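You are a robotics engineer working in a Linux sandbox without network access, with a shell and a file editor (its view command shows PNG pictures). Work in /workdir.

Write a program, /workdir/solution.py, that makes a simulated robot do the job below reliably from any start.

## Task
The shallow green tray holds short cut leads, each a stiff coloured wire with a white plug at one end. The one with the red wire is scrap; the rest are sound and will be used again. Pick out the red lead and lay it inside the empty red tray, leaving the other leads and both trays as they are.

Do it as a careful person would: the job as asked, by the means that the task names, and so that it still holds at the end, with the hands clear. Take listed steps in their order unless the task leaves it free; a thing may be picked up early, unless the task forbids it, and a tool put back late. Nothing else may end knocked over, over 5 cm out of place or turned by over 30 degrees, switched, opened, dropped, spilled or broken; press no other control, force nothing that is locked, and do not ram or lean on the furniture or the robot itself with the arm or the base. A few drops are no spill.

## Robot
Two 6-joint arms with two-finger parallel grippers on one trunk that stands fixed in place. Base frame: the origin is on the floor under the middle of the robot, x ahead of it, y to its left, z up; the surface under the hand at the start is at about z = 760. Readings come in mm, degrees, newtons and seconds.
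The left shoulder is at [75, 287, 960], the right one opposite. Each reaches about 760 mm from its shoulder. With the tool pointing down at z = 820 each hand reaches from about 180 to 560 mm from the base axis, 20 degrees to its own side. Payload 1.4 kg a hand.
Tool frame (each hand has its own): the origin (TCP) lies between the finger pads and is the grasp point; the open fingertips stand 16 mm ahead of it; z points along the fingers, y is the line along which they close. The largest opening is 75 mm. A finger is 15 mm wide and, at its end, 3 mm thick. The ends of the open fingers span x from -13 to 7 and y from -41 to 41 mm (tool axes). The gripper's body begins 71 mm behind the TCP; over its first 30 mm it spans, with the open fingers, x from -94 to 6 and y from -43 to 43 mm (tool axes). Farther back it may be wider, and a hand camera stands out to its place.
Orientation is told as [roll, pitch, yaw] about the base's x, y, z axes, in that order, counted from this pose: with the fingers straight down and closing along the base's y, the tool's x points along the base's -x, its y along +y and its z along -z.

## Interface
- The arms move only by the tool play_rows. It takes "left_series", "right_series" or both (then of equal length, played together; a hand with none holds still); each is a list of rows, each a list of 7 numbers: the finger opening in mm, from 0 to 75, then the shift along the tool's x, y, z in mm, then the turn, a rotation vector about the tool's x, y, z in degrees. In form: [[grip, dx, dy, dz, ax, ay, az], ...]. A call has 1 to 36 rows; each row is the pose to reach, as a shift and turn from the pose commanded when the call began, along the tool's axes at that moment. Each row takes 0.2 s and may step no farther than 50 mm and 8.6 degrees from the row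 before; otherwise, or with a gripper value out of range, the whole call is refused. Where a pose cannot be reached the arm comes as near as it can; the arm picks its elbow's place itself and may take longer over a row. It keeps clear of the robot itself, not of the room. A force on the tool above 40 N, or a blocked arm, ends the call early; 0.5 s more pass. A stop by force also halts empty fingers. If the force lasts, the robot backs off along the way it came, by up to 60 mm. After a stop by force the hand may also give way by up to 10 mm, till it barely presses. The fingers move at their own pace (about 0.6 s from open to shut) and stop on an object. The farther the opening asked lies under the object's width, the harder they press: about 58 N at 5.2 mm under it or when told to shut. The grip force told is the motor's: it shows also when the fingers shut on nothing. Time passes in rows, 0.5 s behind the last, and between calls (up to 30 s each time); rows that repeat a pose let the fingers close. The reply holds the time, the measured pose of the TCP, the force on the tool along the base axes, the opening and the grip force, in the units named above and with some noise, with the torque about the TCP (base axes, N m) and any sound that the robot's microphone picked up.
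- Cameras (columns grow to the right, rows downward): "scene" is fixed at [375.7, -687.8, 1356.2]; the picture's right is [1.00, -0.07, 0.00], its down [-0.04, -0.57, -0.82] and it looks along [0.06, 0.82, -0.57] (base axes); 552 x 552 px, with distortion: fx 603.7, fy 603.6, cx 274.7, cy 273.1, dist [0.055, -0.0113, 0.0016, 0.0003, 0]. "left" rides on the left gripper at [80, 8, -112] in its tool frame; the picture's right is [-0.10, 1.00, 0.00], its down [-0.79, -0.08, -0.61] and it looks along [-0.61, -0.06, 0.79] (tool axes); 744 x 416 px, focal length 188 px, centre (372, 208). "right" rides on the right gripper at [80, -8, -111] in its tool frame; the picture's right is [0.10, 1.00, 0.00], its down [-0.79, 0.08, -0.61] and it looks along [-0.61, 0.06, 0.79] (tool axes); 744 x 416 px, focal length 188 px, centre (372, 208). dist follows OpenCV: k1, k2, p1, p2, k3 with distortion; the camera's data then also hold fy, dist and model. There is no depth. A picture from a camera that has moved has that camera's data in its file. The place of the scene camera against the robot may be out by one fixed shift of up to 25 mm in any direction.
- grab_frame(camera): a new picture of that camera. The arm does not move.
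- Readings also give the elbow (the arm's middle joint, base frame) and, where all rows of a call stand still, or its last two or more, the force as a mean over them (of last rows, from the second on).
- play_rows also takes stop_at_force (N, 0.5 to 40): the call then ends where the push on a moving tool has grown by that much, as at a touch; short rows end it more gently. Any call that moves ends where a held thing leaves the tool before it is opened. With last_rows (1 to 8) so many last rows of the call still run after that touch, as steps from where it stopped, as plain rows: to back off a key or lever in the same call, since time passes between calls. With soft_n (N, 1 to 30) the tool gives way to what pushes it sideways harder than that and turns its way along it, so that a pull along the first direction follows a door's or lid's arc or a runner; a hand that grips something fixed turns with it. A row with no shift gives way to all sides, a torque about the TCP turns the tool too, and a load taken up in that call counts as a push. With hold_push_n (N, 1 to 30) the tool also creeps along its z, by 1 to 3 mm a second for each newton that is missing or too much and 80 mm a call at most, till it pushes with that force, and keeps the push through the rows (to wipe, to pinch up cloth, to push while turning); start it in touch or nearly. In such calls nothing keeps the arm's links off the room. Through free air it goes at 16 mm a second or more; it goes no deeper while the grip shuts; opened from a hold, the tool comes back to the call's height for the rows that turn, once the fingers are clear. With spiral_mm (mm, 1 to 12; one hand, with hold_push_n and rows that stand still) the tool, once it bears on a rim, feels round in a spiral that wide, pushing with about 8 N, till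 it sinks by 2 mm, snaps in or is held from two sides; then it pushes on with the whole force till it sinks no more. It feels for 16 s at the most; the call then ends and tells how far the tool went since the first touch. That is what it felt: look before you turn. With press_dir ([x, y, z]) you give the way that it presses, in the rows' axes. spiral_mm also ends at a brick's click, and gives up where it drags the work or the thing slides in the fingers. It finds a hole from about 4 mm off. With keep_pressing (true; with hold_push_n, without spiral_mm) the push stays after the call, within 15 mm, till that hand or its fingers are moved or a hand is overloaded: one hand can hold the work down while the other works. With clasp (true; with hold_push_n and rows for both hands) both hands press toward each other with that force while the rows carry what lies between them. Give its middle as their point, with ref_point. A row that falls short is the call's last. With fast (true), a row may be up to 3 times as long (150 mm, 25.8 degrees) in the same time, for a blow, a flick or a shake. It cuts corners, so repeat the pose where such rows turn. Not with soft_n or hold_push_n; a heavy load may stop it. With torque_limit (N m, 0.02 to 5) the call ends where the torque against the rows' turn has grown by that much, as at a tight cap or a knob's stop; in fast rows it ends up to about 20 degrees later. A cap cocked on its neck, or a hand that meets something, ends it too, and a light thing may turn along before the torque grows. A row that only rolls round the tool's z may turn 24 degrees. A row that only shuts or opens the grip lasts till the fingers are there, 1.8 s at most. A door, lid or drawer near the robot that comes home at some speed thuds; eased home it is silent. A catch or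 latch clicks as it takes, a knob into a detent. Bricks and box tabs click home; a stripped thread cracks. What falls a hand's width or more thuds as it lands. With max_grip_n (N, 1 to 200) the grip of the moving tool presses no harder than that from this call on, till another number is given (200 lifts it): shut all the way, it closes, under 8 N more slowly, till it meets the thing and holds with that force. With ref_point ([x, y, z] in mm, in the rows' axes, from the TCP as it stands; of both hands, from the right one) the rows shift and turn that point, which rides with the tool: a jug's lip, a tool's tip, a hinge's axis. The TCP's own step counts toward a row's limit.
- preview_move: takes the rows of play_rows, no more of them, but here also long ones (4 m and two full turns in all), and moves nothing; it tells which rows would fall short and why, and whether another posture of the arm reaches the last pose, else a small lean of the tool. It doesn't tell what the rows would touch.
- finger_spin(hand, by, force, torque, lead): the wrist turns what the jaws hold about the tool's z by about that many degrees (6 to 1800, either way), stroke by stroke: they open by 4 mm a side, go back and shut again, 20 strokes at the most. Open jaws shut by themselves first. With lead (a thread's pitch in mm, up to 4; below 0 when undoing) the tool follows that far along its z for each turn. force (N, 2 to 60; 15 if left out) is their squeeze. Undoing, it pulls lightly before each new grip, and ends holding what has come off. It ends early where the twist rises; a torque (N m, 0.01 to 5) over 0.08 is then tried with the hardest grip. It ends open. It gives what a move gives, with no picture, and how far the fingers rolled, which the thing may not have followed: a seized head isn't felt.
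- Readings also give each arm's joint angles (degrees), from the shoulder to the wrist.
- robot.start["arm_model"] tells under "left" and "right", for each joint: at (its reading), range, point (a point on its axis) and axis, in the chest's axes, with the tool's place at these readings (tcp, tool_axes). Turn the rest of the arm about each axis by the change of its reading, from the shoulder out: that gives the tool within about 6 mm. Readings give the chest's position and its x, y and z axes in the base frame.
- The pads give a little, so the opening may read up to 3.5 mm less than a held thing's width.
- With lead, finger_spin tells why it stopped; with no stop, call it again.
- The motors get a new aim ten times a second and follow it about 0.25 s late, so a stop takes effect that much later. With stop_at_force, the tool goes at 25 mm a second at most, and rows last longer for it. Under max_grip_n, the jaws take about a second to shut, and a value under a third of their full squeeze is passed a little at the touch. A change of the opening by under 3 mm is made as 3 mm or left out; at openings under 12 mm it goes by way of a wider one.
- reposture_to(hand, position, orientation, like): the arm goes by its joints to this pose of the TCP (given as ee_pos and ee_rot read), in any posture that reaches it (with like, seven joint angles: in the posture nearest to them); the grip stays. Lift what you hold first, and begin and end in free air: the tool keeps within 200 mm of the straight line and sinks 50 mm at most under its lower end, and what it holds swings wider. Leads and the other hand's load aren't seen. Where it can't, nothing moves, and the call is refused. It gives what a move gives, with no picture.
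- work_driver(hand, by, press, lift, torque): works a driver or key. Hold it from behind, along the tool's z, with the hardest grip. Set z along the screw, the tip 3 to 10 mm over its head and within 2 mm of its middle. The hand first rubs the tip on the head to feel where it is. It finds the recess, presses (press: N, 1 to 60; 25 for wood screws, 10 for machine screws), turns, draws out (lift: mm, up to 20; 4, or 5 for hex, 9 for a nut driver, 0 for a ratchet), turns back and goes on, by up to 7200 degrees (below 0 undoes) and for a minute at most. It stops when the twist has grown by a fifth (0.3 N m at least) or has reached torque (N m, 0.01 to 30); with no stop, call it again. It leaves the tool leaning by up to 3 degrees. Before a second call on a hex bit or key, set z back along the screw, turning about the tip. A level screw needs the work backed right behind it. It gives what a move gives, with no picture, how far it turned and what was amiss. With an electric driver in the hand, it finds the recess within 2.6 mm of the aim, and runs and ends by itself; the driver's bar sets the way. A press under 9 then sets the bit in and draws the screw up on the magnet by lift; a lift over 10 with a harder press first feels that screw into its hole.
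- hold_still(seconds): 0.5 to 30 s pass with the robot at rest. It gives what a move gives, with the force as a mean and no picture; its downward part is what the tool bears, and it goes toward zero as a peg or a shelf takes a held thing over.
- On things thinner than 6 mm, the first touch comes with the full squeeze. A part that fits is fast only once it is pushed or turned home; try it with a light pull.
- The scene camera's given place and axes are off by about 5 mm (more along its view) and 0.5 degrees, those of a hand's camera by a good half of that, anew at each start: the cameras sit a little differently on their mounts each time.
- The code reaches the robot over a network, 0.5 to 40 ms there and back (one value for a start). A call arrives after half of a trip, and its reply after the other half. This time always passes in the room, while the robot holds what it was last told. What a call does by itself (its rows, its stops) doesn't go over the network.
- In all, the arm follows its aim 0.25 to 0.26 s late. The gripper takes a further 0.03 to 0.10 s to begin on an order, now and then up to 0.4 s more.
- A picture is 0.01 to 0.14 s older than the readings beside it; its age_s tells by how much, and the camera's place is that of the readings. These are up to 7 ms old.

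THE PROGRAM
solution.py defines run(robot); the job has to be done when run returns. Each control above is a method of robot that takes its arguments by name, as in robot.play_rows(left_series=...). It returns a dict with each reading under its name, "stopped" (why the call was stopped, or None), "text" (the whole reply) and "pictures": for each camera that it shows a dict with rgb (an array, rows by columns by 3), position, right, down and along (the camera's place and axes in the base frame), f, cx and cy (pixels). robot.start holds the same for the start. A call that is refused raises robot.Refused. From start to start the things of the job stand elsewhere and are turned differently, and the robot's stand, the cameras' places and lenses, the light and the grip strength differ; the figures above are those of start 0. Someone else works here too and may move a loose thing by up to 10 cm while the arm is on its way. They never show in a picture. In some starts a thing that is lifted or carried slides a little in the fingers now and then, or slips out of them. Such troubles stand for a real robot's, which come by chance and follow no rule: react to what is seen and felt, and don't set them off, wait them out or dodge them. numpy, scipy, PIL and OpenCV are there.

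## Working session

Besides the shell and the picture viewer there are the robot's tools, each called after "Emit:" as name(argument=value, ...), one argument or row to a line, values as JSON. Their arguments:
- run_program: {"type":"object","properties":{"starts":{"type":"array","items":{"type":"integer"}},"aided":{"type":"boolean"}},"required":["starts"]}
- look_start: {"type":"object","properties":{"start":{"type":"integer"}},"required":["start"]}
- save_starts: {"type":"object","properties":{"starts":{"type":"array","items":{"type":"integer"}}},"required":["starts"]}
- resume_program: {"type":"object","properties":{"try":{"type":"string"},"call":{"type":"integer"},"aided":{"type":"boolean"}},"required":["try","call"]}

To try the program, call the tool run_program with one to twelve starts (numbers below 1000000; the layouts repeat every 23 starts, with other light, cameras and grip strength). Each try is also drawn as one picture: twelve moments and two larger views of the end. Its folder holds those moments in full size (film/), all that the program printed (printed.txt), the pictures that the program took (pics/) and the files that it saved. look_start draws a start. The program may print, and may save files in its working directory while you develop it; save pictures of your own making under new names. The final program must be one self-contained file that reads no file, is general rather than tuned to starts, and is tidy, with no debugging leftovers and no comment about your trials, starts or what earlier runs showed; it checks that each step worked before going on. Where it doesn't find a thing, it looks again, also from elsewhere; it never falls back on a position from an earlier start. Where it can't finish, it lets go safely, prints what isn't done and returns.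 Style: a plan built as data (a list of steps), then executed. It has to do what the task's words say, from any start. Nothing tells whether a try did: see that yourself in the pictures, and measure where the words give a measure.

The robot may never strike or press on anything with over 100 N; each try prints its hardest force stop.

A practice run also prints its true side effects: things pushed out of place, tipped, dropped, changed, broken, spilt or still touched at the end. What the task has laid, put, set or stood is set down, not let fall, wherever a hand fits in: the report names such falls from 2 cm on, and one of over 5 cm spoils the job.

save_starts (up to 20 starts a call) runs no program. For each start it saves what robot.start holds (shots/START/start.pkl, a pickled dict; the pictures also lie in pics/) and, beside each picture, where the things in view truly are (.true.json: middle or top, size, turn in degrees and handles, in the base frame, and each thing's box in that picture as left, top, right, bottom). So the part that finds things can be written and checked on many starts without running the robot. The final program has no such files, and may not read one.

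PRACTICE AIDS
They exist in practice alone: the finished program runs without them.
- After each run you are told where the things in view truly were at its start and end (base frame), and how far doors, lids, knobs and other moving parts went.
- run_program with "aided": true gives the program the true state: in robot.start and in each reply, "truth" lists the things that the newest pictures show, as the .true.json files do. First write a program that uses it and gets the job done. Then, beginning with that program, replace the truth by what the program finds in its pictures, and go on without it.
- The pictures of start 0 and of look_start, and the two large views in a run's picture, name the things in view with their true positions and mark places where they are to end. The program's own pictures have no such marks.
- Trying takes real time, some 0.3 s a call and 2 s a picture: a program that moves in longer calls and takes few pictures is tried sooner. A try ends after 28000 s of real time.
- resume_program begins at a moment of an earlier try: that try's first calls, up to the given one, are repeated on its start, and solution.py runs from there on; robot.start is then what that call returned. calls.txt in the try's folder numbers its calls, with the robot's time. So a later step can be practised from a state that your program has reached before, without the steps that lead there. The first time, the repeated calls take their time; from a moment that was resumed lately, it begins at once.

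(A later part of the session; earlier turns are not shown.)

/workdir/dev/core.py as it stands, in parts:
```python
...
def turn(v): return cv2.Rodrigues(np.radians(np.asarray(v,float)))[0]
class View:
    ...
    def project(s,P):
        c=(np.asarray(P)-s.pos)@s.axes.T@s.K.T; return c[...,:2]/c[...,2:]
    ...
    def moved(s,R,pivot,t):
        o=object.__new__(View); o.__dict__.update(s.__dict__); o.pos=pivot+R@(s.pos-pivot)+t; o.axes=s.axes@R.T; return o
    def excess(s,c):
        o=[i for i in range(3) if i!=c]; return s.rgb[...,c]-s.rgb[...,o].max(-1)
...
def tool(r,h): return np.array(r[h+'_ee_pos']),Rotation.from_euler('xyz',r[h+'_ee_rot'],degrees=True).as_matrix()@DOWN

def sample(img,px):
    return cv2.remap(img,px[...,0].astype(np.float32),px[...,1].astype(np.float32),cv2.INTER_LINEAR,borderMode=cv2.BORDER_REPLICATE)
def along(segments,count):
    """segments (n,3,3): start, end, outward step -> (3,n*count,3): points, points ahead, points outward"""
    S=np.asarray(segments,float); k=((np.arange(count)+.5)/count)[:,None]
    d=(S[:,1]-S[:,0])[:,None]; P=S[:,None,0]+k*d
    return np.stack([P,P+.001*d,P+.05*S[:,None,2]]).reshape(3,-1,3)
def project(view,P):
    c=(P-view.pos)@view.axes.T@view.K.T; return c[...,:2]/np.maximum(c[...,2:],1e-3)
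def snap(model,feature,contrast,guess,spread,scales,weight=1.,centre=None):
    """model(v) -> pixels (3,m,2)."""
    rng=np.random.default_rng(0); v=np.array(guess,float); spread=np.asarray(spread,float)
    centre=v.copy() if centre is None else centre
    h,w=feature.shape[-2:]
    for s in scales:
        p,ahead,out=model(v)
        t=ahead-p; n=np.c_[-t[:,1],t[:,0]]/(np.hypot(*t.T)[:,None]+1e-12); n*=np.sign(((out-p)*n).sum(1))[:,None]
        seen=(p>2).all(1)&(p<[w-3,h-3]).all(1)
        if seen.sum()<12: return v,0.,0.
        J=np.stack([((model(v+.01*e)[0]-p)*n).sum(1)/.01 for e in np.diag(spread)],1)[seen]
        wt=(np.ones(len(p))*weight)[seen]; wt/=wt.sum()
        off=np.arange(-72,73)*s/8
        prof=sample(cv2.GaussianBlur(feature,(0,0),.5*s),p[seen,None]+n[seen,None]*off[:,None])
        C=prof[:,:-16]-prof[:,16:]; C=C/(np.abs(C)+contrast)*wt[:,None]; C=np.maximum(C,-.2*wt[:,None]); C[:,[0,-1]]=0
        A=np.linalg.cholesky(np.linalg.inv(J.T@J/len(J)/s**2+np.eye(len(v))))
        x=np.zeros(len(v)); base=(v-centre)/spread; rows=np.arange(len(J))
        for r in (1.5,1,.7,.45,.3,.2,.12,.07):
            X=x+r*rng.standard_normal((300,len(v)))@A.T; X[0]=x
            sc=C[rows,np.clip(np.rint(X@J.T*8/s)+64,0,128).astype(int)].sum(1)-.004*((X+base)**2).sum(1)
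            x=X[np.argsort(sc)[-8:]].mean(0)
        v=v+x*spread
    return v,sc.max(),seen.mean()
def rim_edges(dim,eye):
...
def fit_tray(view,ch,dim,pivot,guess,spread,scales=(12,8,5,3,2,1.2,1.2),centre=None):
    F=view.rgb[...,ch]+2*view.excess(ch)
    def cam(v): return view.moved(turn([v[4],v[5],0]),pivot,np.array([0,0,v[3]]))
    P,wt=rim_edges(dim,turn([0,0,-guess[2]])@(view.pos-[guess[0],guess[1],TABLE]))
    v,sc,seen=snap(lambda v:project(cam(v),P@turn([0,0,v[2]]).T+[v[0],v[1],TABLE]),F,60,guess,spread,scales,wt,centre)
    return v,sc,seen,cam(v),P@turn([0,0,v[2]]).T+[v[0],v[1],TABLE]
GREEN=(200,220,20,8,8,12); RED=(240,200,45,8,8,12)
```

View /workdir/dev/v.png

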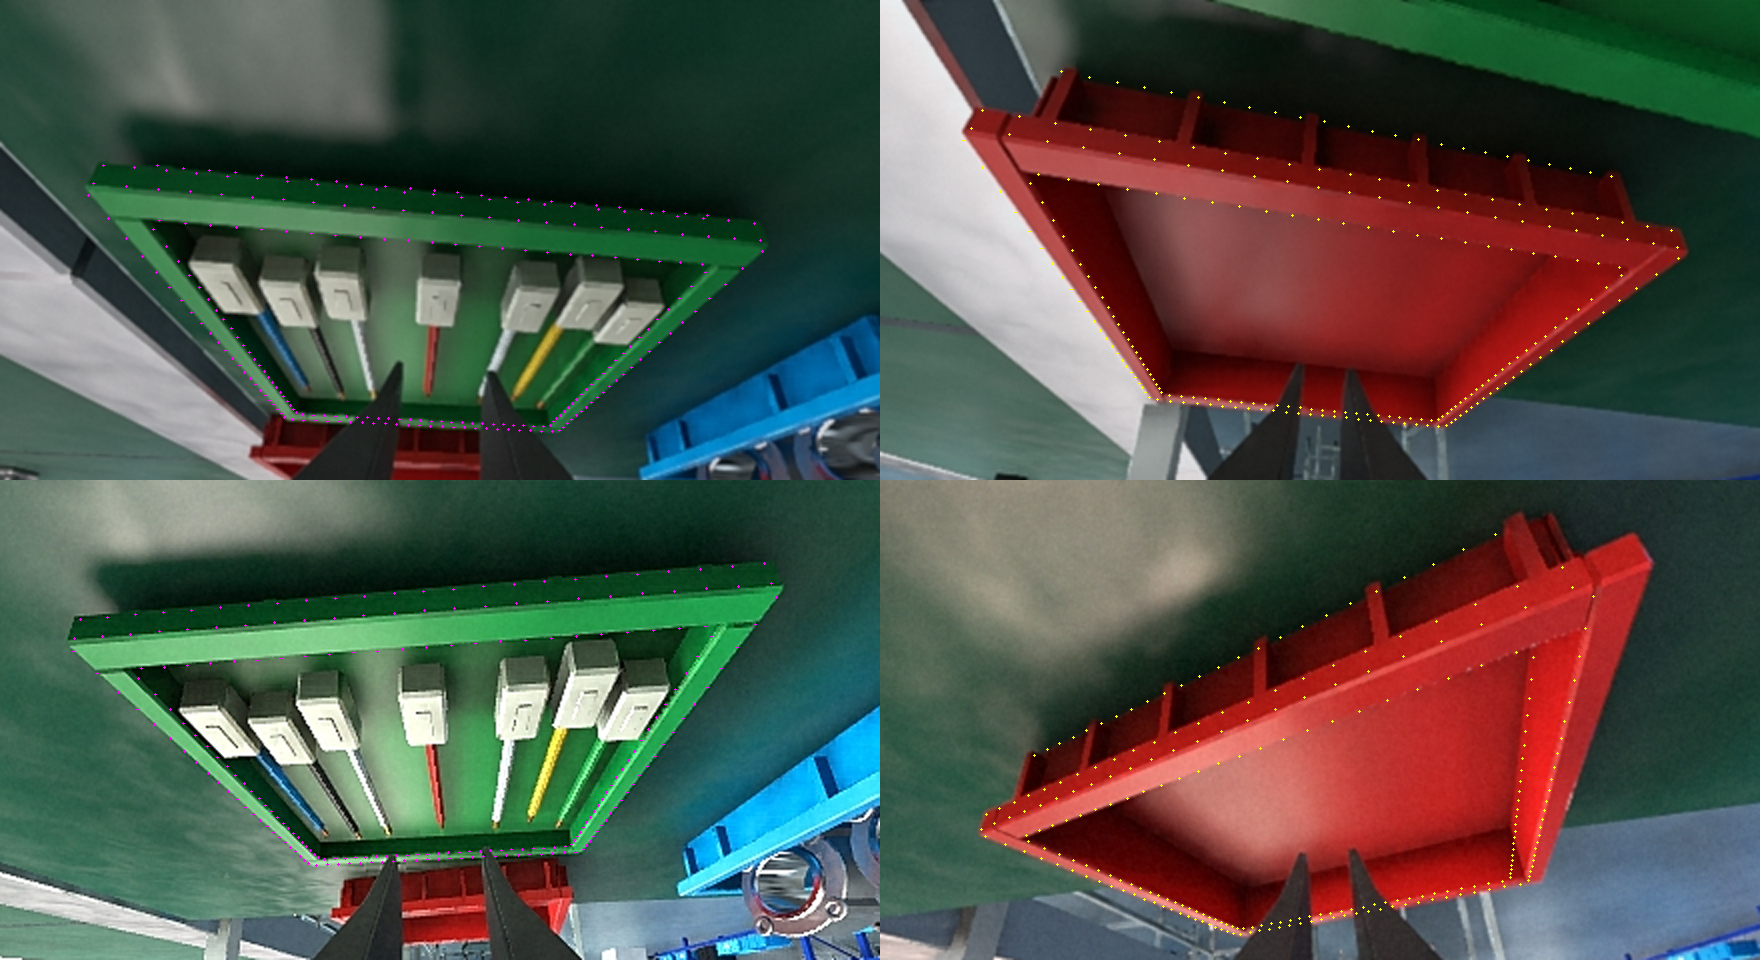

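```bash
cd /workdir; python3 - <<'EOF'
import re
s=open('dev/core.py').read()
s=s.replace('''def snap(model,feature,contrast,guess''','''def snap(model,features,guess''').replace("h,w=feature.shape[-2:]","h,w=features[0].shape")
s=s.replace('''        prof=sample(cv2.GaussianBlur(feature,(0,0),.5*s),p[seen,None]+n[seen,None]*off[:,None])
        C=prof[:,:-16]-prof[:,16:]; C=C/(np.abs(C)+contrast)*wt[:,None]; C=np.maximum(C,-.2*wt[:,None]); C[:,[0,-1]]=0
''','''        C=0
        for f in features:
            prof=sample(cv2.GaussianBlur(f,(0,0),.5*s),p[seen,None]+n[seen,None]*off[:,None])
            d=prof[:,:-16]-prof[:,16:]; C=C+np.maximum(d/(np.abs(d)+1),-.2)*wt[:,None]
        C[:,[0,-1]]=0
''')
s=s.replace("    F=view.rgb[...,ch]+2*view.excess(ch)\n","    F=tray_features(view,ch)\n").replace("F,60,guess","F,guess")
s+='''
def tray_features(view,ch):
    ex=view.excess(ch); F=[(view.rgb[...,ch]+2*ex)/60]
    if ch==0: F.append(np.clip(ex/(view.rgb[...,0]+20),0,.35)*12)
    return F
'''
open('dev/core.py','w').write(s)
EOF
cat > dev/t4.py <<'EOF'
import pickle,sys,json,time; sys.path.insert(0,'dev')
from core import *
np.set_printoptions(suppress=True,precision=1,linewidth=200)
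out={0:[],1:[]}
for s in [1,3,5,6,8,10,16,17,19]:
    L=pickle.load(open(f'runs/004_start{s}/log.pkl','rb'))
    T=json.load(open(f'shots/{s}/pics/000_scene.true.json'))['things']
    g=[t for t in T if t['name']=='crimped lead tray'][0]; rd=[t for t in T if t['name']=='red reject tray'][0]
    for tag,cam,fr,r in L:
        if cam=='scene': continue
        V=View(fr['pictures'][cam]); p,R=tool(r,cam)
        ch=0 if 'red' in tag else 1; dim=GREEN if ch else RED
        guess=np.r_[g['centre'][:2],0,0,0,0] if ch else np.r_[rd['top'][:2],rd['yaw'],0,0,0]
        v,sc,seen,c,P=fit_tray(V,ch,dim,p,guess,[20,20,5,6,3,3])
        eye=turn([0,0,-v[2]])@(c.pos-[v[0],v[1],TABLE]); P0,wt=rim_edges(dim,eye)
        D=[]
        for k in (3,4,5):
            d=np.array(dim,float); d[k]+=1e-4; D.append((rim_edges(d,eye)[0]-P0)/1e-4)
        def model(v): return project(V.moved(turn([v[4],v[5],0]),p,np.array([0,0,v[3]])),(P0+np.tensordot(v[6:],D,1))@turn([0,0,v[2]]).T+[v[0],v[1],TABLE])
        w,sc2,_=snap(model,tray_features(V,ch),np.r_[v,0,0,0],[20,20,5,6,3,3,4,4,4],(2,1.5,1.2,1.2),wt)
        out[ch].append(w[6:]+dim[3:])
        if ch==0 or tag=='up90': print(s,tag,v-guess,'%.2f'%sc,w[:6]-guess,w[6:]+dim[3:],'%.2f'%sc2)
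for ch in out: print(ch,np.median(out[ch],0),np.std(out[ch],0))
d=pickle.load(open('shots/4/start.pkl','rb')); V=View(d['pictures']['right']); p,R=tool(d,'right')
T=V.moved(R.T,p,-p)
def back(u,ax,val):
    r=np.r_[u[0]-.5,u[1]-.5,1]@np.linalg.inv(T.K).T@T.axes; return T.pos+r*(val-T.pos[ax])/r[ax]
for sg,inner,outer in ((-1,[(320,181.7),(322.3,188.3),(311.3,268.3)],[(320,181.7),(310,196.7),(275,235)]),(1,[(416.7,190.7),(413.3,198.3),(413.3,291.7)],[(416.7,190.7),(433.3,211.7),(470,245)])):
    print([back(u,1,sg*37.5) for u in inner],[back(u,0,3) for u in outer])
EOF
python3 dev/t4.py
```

```text
1 up90 [-3.2 -7.3 -2.4 -4.7 -0.3 -0.4] 0.57 [-2.4 -7.6 -2.5 -4.5 -0.4 -0.5] [10.3  6.5 11.1] 0.59
1 red0 [-3.2 -7.1 -1.9 -3.5 -0.8  0.4] 0.81 [-3.2 -6.8 -1.8 -4.7 -0.8  0.1] [10.2  9.  11.6] 0.83
1 red1 [-1.2 -2.9 -1.9 -4.3 -0.7  0.6] 0.81 [-0.5 -2.7 -2.  -5.6 -0.9 -0. ] [10.7  8.4 10.3] 0.86
3 up90 [ 0.7 -5.2  0.6  5.8  1.1 -2.2] 0.53 [ 1.7 -5.3  0.5  6.3  1.1 -2.2] [10.3  7.1 11.1] 0.56
3 red0 [ 0.5 -3.   0.6  6.2  0.6 -2.4] 0.77 [ 0.7 -1.9  0.4  5.5  0.9 -2.6] [10.1  9.1 10.3] 0.80
3 red1 [ 1.8 -3.9  0.7  5.9  0.3 -2.2] 0.78 [ 2.2 -3.6  0.7  5.6  0.4 -2.5] [ 9.9  8.9 11.2] 0.82
5 up90 [-4.  14.7 -4.3 -9.2 -6.6  1.1] 0.54 [-2.8 14.2 -4.2 -8.3 -6.8  1. ] [ 2.2  7.3 10.6] 0.62
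5 red0 [-12.6   2.   -4.2  -8.4  -4.5   5.6] 0.67 [-13.9   2.9  -4.3  -9.5  -4.2   5.5] [ 2.8 20.7 11.4] 0.84
5 red1 [ 14.8   6.5  -3.7 -12.2  -5.5   4.6] 0.84 [ 11.9   8.7  -4.  -14.3  -4.6   4.7] [ 3.7 11.7 15.3] 0.94
6 up90 [-1.8 -1.4  1.5 -2.   2.  -0.5] 0.63 [-0.9 -1.1  1.4 -1.5  2.2 -0.5] [10.2  8.2 11.2] 0.64
6 red0 [ 0.   6.8  1.  -2.   1.9 -0.7] 0.92 [-11.7   8.1   1.7  -0.1   2.    0.3] [ 3.6 16.4 15.6] 0.86
6 red1 [ 0.4  3.9  1.3 -1.9  2.2 -0.4] 0.87 [-8.5  3.4  1.8 -2.8  1.9  0.3] [ 2.3 15.2 16.2] 0.94
8 up90 [-4.3 -8.1 -1.5 -8.  -1.1  2.2] 0.62 [-3.5 -8.5 -1.6 -7.7 -1.2  2.2] [10.1  7.4 11.1] 0.65
8 red0 [-2.6 -6.9 -1.5 -4.6 -1.6  2.7] 0.84 [-6.7 -7.4 -1.3 -7.7 -1.9  2.3] [ 9.  11.5 12.4] 0.86
8 red1 [-2.7 -5.2 -1.8 -7.4 -1.5  2.6] 0.85 [-8.9 -7.  -1.3 -9.1 -1.8  2.7] [ 6.  13.8 15.9] 0.89
10 up90 [-3.4 -4.4 -3.5 -3.  -1.7  0.2] 0.60 [-2.5 -4.7 -3.7 -2.6 -1.8  0.2] [10.2  5.7 11.1] 0.62
10 red0 [ -9.4 -12.9  -2.4   4.7  -1.6   2.4] 0.66 [-19.3 -14.6  -2.8   0.2  -2.3   2.1] [ 2.9 19.3 17.7] 0.73
10 red1 [-3.1 -4.9 -4.3 -2.7 -1.5  1.3] 0.89 [-12.4  -6.6  -4.2  -2.6  -1.7   2. ] [ 1.3 17.1 12.5] 0.86
16 up90 [-5.3  2.8 -2.3 -5.8 -3.   0.2] 0.55 [-4.2  2.4 -2.3 -5.1 -3.1  0.2] [ 1.9  8.5 10.9] 0.59
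16 red0 [-2.5 -7.3 -2.7 -4.2 -3.1  1.2] 0.74 [ -7.6 -11.4  -2.2  -4.3  -3.8   1.6] [ 2.3 12.8 17.5] 0.82
16 red1 [-0.4 -2.9 -2.7 -9.1 -3.3  2.5] 0.84 [ -4.6  -8.6  -2.4 -10.2  -4.5   2.4] [ 2.6 13.9 17.5] 0.90
17 up90 [-3.1 -4.3  0.7 -9.5  1.2  3. ] 0.54 [-2.4 -4.5  0.6 -9.2  1.2  3. ] [ 9.9  7.3 11.2] 0.57
17 red0 [-2.   0.9  0.8 -8.2  0.7  3.5] 0.76 [-13.3  -1.    1.1  -8.5   0.6   3.9] [ 2.3 18.6 14.4] 0.84
17 red1 [ -0.9  -0.6   0.6 -10.    1.    3.5] 0.82 [ -7.8  -3.8   1.  -11.7   0.5   3.5] [ 1.2 15.  16.5] 0.89
19 up90 [ 1.5 -0.6  0.2 -3.3 -0.5  1.8] 0.60 [ 2.5 -0.7  0.2 -2.6 -0.5  1.7] [ 9.7  7.  11. ] 0.61
19 red0 [ 2.  -4.1  0.3 -4.6  0.4  1.8] 0.79 [-7.2 -4.5 -0.1 -4.7  0.8  2.6] [ 3.1 14.9 15.5] 0.74
19 red1 [ 2.2  0.2  0.4 -3.9  0.5  2.2] 0.82 [-3.  -0.2  0.3 -4.7  0.6  2.5] [ 2.  13.1 14.4] 0.84
0 [ 3.  13.8 14.9] [3.4 3.6 2.5]
1 [ 9.9  7.6 11.1] [3.8 1.  0.3]
[array([ 13.1, -37.5,  -1.5]), array([  4.9, -37.5,   3.4]), array([-27.8, -37.5, -39.9])] [array([  3. , -41.8,  15.4]), array([  3. , -44.1,  -5.3]), array([  3. , -52.7, -41.9])]
[array([-4.2, 37.5, 26. ]), array([-14.4,  37.5,  29.2]), array([-61.2,  37.5, -33.5])] [array([ 3. , 33.5, 14.2]), array([  3. ,  40.1, -11.2]), array([  3. ,  53.9, -39.5])]
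```

```bash
cd /workdir; cat > dev/t5.py <<'EOF'
import pickle,sys,json,time; sys.path.insert(0,'dev')
from core import *
np.set_printoptions(suppress=True,precision=1,linewidth=200)
def finger_edges(sh,gap):
    pts=np.array([(sh[0],0,-37),(sh[1],0,14),(3,sh[2],sh[3]),(3,sh[4],-8),(3,sh[5],-40)],float)
    E=[]
    for sg in (1,-1):
        Q=(pts+[0,gap/2,0])*[1,sg,1]
        for i,o in ((0,-1),(1,-1),(2,1),(3,1)): E.append([Q[i],Q[i+1],[0,sg*o,0]])
    return along(E,14)
def feat(V):
    mx=V.rgb.max(-1); return [-(mx+2*(mx-V.rgb.min(-1)))/25]
pics=[]
for s in range(40):
    d=pickle.load(open(f'shots/{s}/start.pkl','rb'))
    for h in ('left','right'):
        p,R=tool(d,h); V=View(d['pictures'][h]).moved(R.T,p,-p); pics.append((s,h,V,d[h+'_finger_gap'],feat(V)))
sh=np.array([-44.5,-5,1.5,14,4.6,15.8])
for it in range(4):
    offs=[];shs=[];scs=[]
    for s,h,V,g,F in pics:
        P=finger_edges(sh,g)
        v,sc,_=snap(lambda v:project(V,P-v),F,[0,0,0],[3,3,3],(5,3,2,1.2,1.2))
        w,sc2,_=snap(lambda w:project(V,finger_edges(w,g)-v),F,sh,[2,2,1,1,1,1],(1.5,1.2))
        offs.append(v); shs.append(w); scs.append(sc)
    offs=np.array(offs); print(it,'off mean',offs.mean(0),'L',offs[::2].mean(0),'R',offs[1::2].mean(0),'sd',offs.std(0),'shape',np.median(shs,0),np.std(shs,0),'score',np.percentile(scs,[0,10,50,90]).round(2).tolist())
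    sh=np.median(shs,0)
    m=offs.mean(0)
print(np.cov(offs.T))
for s in [1,3,5,6,8,10,16,17,19,22]:
    L=pickle.load(open(f'runs/004_start{s}/log.pkl','rb')); o=[]
    for tag,cam,fr,r in L:
        if cam=='scene': continue
        p,R=tool(r,cam); V=View(fr['pictures'][cam]).moved(R.T,p,-p); P=finger_edges(sh,r[cam+'_finger_gap'])
        v,sc,_=snap(lambda v:project(V,P-v),feat(V),[0,0,0],[3,3,3],(5,3,2,1.2,1.2)); o.append(f'{v}{sc:.2f}'); h=cam
    print(s,offs[2*s+(h=='right')],*o)
EOF
python3 dev/t5.py
```

```text
0 off mean [-4.   0.6 -2.4] L [-4.6 -0.2 -1.7] R [-3.5  1.4 -3.1] sd [2.6 2.  2.8] shape [-45.1  -6.    1.5  13.9   4.7  16. ] [0.4 0.4 0.2 0.2 0.1 0.2] score [0.57, 0.62, 0.7, 0.74]
1 off mean [-4.   0.6 -2.3] L [-4.6 -0.2 -1.5] R [-3.4  1.4 -3. ] sd [2.6 2.  2.8] shape [-45.4  -6.7   1.5  13.9   4.8  16.1] [0.3 0.4 0.2 0.2 0.2 0.2] score [0.58, 0.63, 0.71, 0.75]
2 off mean [-4.   0.6 -2.1] L [-4.6 -0.2 -1.4] R [-3.3  1.4 -2.9] sd [2.6 2.  2.8] shape [-45.6  -7.2   1.4  14.    4.9  16.3] [0.3 0.4 0.2 0.3 0.1 0.2] score [0.58, 0.64, 0.72, 0.76]
3 off mean [-3.9  0.6 -2. ] L [-4.5 -0.2 -1.3] R [-3.3  1.4 -2.7] sd [2.6 2.  2.8] shape [-45.7  -7.6   1.4  14.1   5.   16.4] [0.3 0.4 0.2 0.2 0.2 0.2] score [0.59, 0.64, 0.72, 0.76]
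[[ 6.8  1.2 -4.9]
 [ 1.2  4.  -0.9]
 [-4.9 -0.9  8. ]]
1 [-3.8  0.3  0.3] [-3.9  0.7  2. ]0.65 [-4.2  0.6  0.8]0.65 [-4.1  1.   0.6]0.76 [-4.3  1.   0.5]0.67 [-4.3  0.8 -0.1]0.80 [-4.8  0.6  1. ]0.77
3 [-3.7  1.4 -3.5] [-4.   1.7 -3.1]0.68 [-5.   1.9 -1.7]0.64 [-5.3  1.7 -0.6]0.69 [-5.4  1.6 -1.6]0.64 [-5.   1.8 -2.2]0.76 [-5.2  2.  -2. ]0.71
5 [-0.2  0.7 -1.4] [ 0.6  1.2 -2.8]0.65 [-0.2  1.2 -2.4]0.68 [ 0.1  1.2 -2.6]0.67 [-1.9  1.4 -2.1]0.58 [-1.2  1.4 -0.4]0.75 [-1.5  1.4 -0.5]0.74
6 [-4.6 -0.5 -2.1] [-5.  -0.4 -0.3]0.63 [-5.4 -0.6  0.4]0.59 [-5.6 -0.7  0.5]0.59 [-6.2 -0.4  0.8]0.58 [-5.5 -0.5 -1. ]0.79 [-6.1 -0.7  0.4]0.77
8 [-5.1  1.8  1.7] [-4.8  1.8  1.6]0.78 [-5.7  1.9  1.4]0.69 [-5.   1.7  0.6]0.74 [-4.8  1.8 -0.3]0.69 [-4.2  1.9 -1.7]0.76 [-4.4  2.1 -0.9]0.76
10 [-3.7 -1.  -0.3] [-3.6 -0.8  0.3]0.70 [-5.  -0.7  2.6]0.64 [-4.5 -1.   2.2]0.71 [-4.5 -0.8 -0.7]0.66 [-4.6 -0.9  0.7]0.74 [-3.7 -0.9 -1.2]0.73
16 [-5.2  2.2 -0.1] [-4.9  2.5 -0.5]0.61 [-5.4  2.8  0. ]0.66 [-5.3  2.8 -0.1]0.67 [-5.5  2.2 -1.6]0.61 [-5.4  2.7 -0.5]0.72 [-5.3  2.4 -0.6]0.72
17 [-4.5 -1.4  0.9] [-4.7 -1.7  1.6]0.77 [-4.9 -1.6  0.4]0.66 [-5.  -1.4  1.9]0.76 [-4.3 -1.5  0.4]0.67 [-4.9 -1.3 -0.1]0.78 [-4.6 -1.3 -0.4]0.76
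19 [-2.6  6.6 -3.3] [-2.5  6.8 -3.2]0.65 [-3.7  6.6 -2.1]0.69 [-3.5  6.6 -2.2]0.69 [-4.9  6.7 -1.4]0.71 [-4.7  7.1 -0.7]0.74 [-4.5  6.9 -1.1]0.75
22 [-4.8 -1.   0.3] [-4.5 -1.2  0.9]0.65 [-5.  -0.8  0.3]0.69 [-5.2 -0.9  0.5]0.66 [-4.5 -0.9 -0.3]0.58 [-5.5 -0.9  2.6]0.57 [-5.  -0.8  1.2]0.56
```

```bash
cd /workdir; cat > dev/t6.py <<'EOF'
import pickle,sys,json,time; sys.path.insert(0,'dev')
from core import *
from PIL import Image
np.set_printoptions(suppress=True,precision=1,linewidth=200)
GREEN=(200,220,20,10,8,11.5)
rows=[];tiles=[]
for s in [1,3,5,6,8,10,16,17,19]:
    L=pickle.load(open(f'runs/004_start{s}/log.pkl','rb'))
    T=json.load(open(f'shots/{s}/pics/000_scene.true.json'))['things']
    g=[t for t in T if t['name']=='crimped lead tray'][0]
    for tag,cam,fr,r in L:
        if cam=='scene' or 'red' in tag: continue
        V=View(fr['pictures'][cam]); p,R=tool(r,cam)
        v,sc,seen,c,P=fit_tray(V,1,GREEN,p,np.r_[g['centre'][:2],0,0,0,0],[20,20,5,6,3,3])
        W=c.moved(turn([0,0,-v[2]]),np.array([v[0],v[1],0]),-np.array([v[0],v[1],0]))
        def plug(w):
            x0,x1,y0,y1=w; z=780
            return project(W,along([[(x0,y0,z),(x0,y1,z),(-1,0,0)],[(x1,y0,z),(x1,y1,z),(1,0,0)],[(x0,y0,z),(x1,y0,z),(0,-1,0)],[(x0,y1,z),(x1,y1,z),(0,1,0)]],10))
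        w,sc,_=snap(plug,[V.rgb.min(-1)/30],[-70,-40,-9,9],[4,4,3,3],(2,1.5,1.2,1.2))
        def wire(w):
            y0,y1=w; z=772
            return project(W,along([[(-20,y0,z),(50,y0,z),(0,-1,0)],[(-20,y1,z),(50,y1,z),(0,1,0)]],15))
        w2,sc2,_=snap(wire,[(V.rgb[...,0]-V.rgb[...,1])/60],[-3,3],[2,2],(2,1.5,1.2,1.2))
        xs=np.arange(30,80,.5); pr=sample(V.excess(0)/(V.rgb[...,0]+20),project(W,np.c_[xs,0*xs,0*xs+772])[None])[0]
        rows.append(np.r_[w,w2,xs[pr>.6*pr[:20].mean()].max(),pr[:20].mean()*10])
        if tag=='h80': print(s,rows[-1],'%.2f %.2f'%(sc,sc2))
print(np.median(rows,0),np.std(rows,0))
EOF
python3 dev/t6.py
```

```text
1 [-68.  -40.3  -8.7   8.6  -2.7   2.9  54.    4.5] 0.75 0.59
3 [-70.2 -40.1  -8.9   8.4  -3.    2.6  55.5   4.8] 0.72 0.59
5 [-68.7 -40.1 -10.    8.2  -3.9   1.9  55.5   4.9] 0.76 0.65
6 [-70.3 -40.3  -8.6   8.7  -2.5   3.4  53.    3.8] 0.75 0.59
8 [-70.3 -40.2  -8.7   8.5  -2.6   2.9  52.5   4.4] 0.77 0.65
10 [-70.6 -40.1  -8.8   8.5  -2.8   2.8  55.5   3.7] 0.69 0.58
16 [-69.9 -40.2  -9.7   8.7  -3.5   2.4  55.5   5.1] 0.73 0.59
17 [-70.3 -40.   -8.6   9.1  -2.3   3.1  53.5   4.9] 0.74 0.62
19 [-70.3 -40.3  -9.4   9.2  -3.4   2.6  55.    6. ] 0.81 0.70
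[-70.3 -40.1  -8.9   8.7  -2.8   2.8  54.5   4.7] [0.7 0.2 0.5 0.4 0.5 0.3 1.3 0.6]
```

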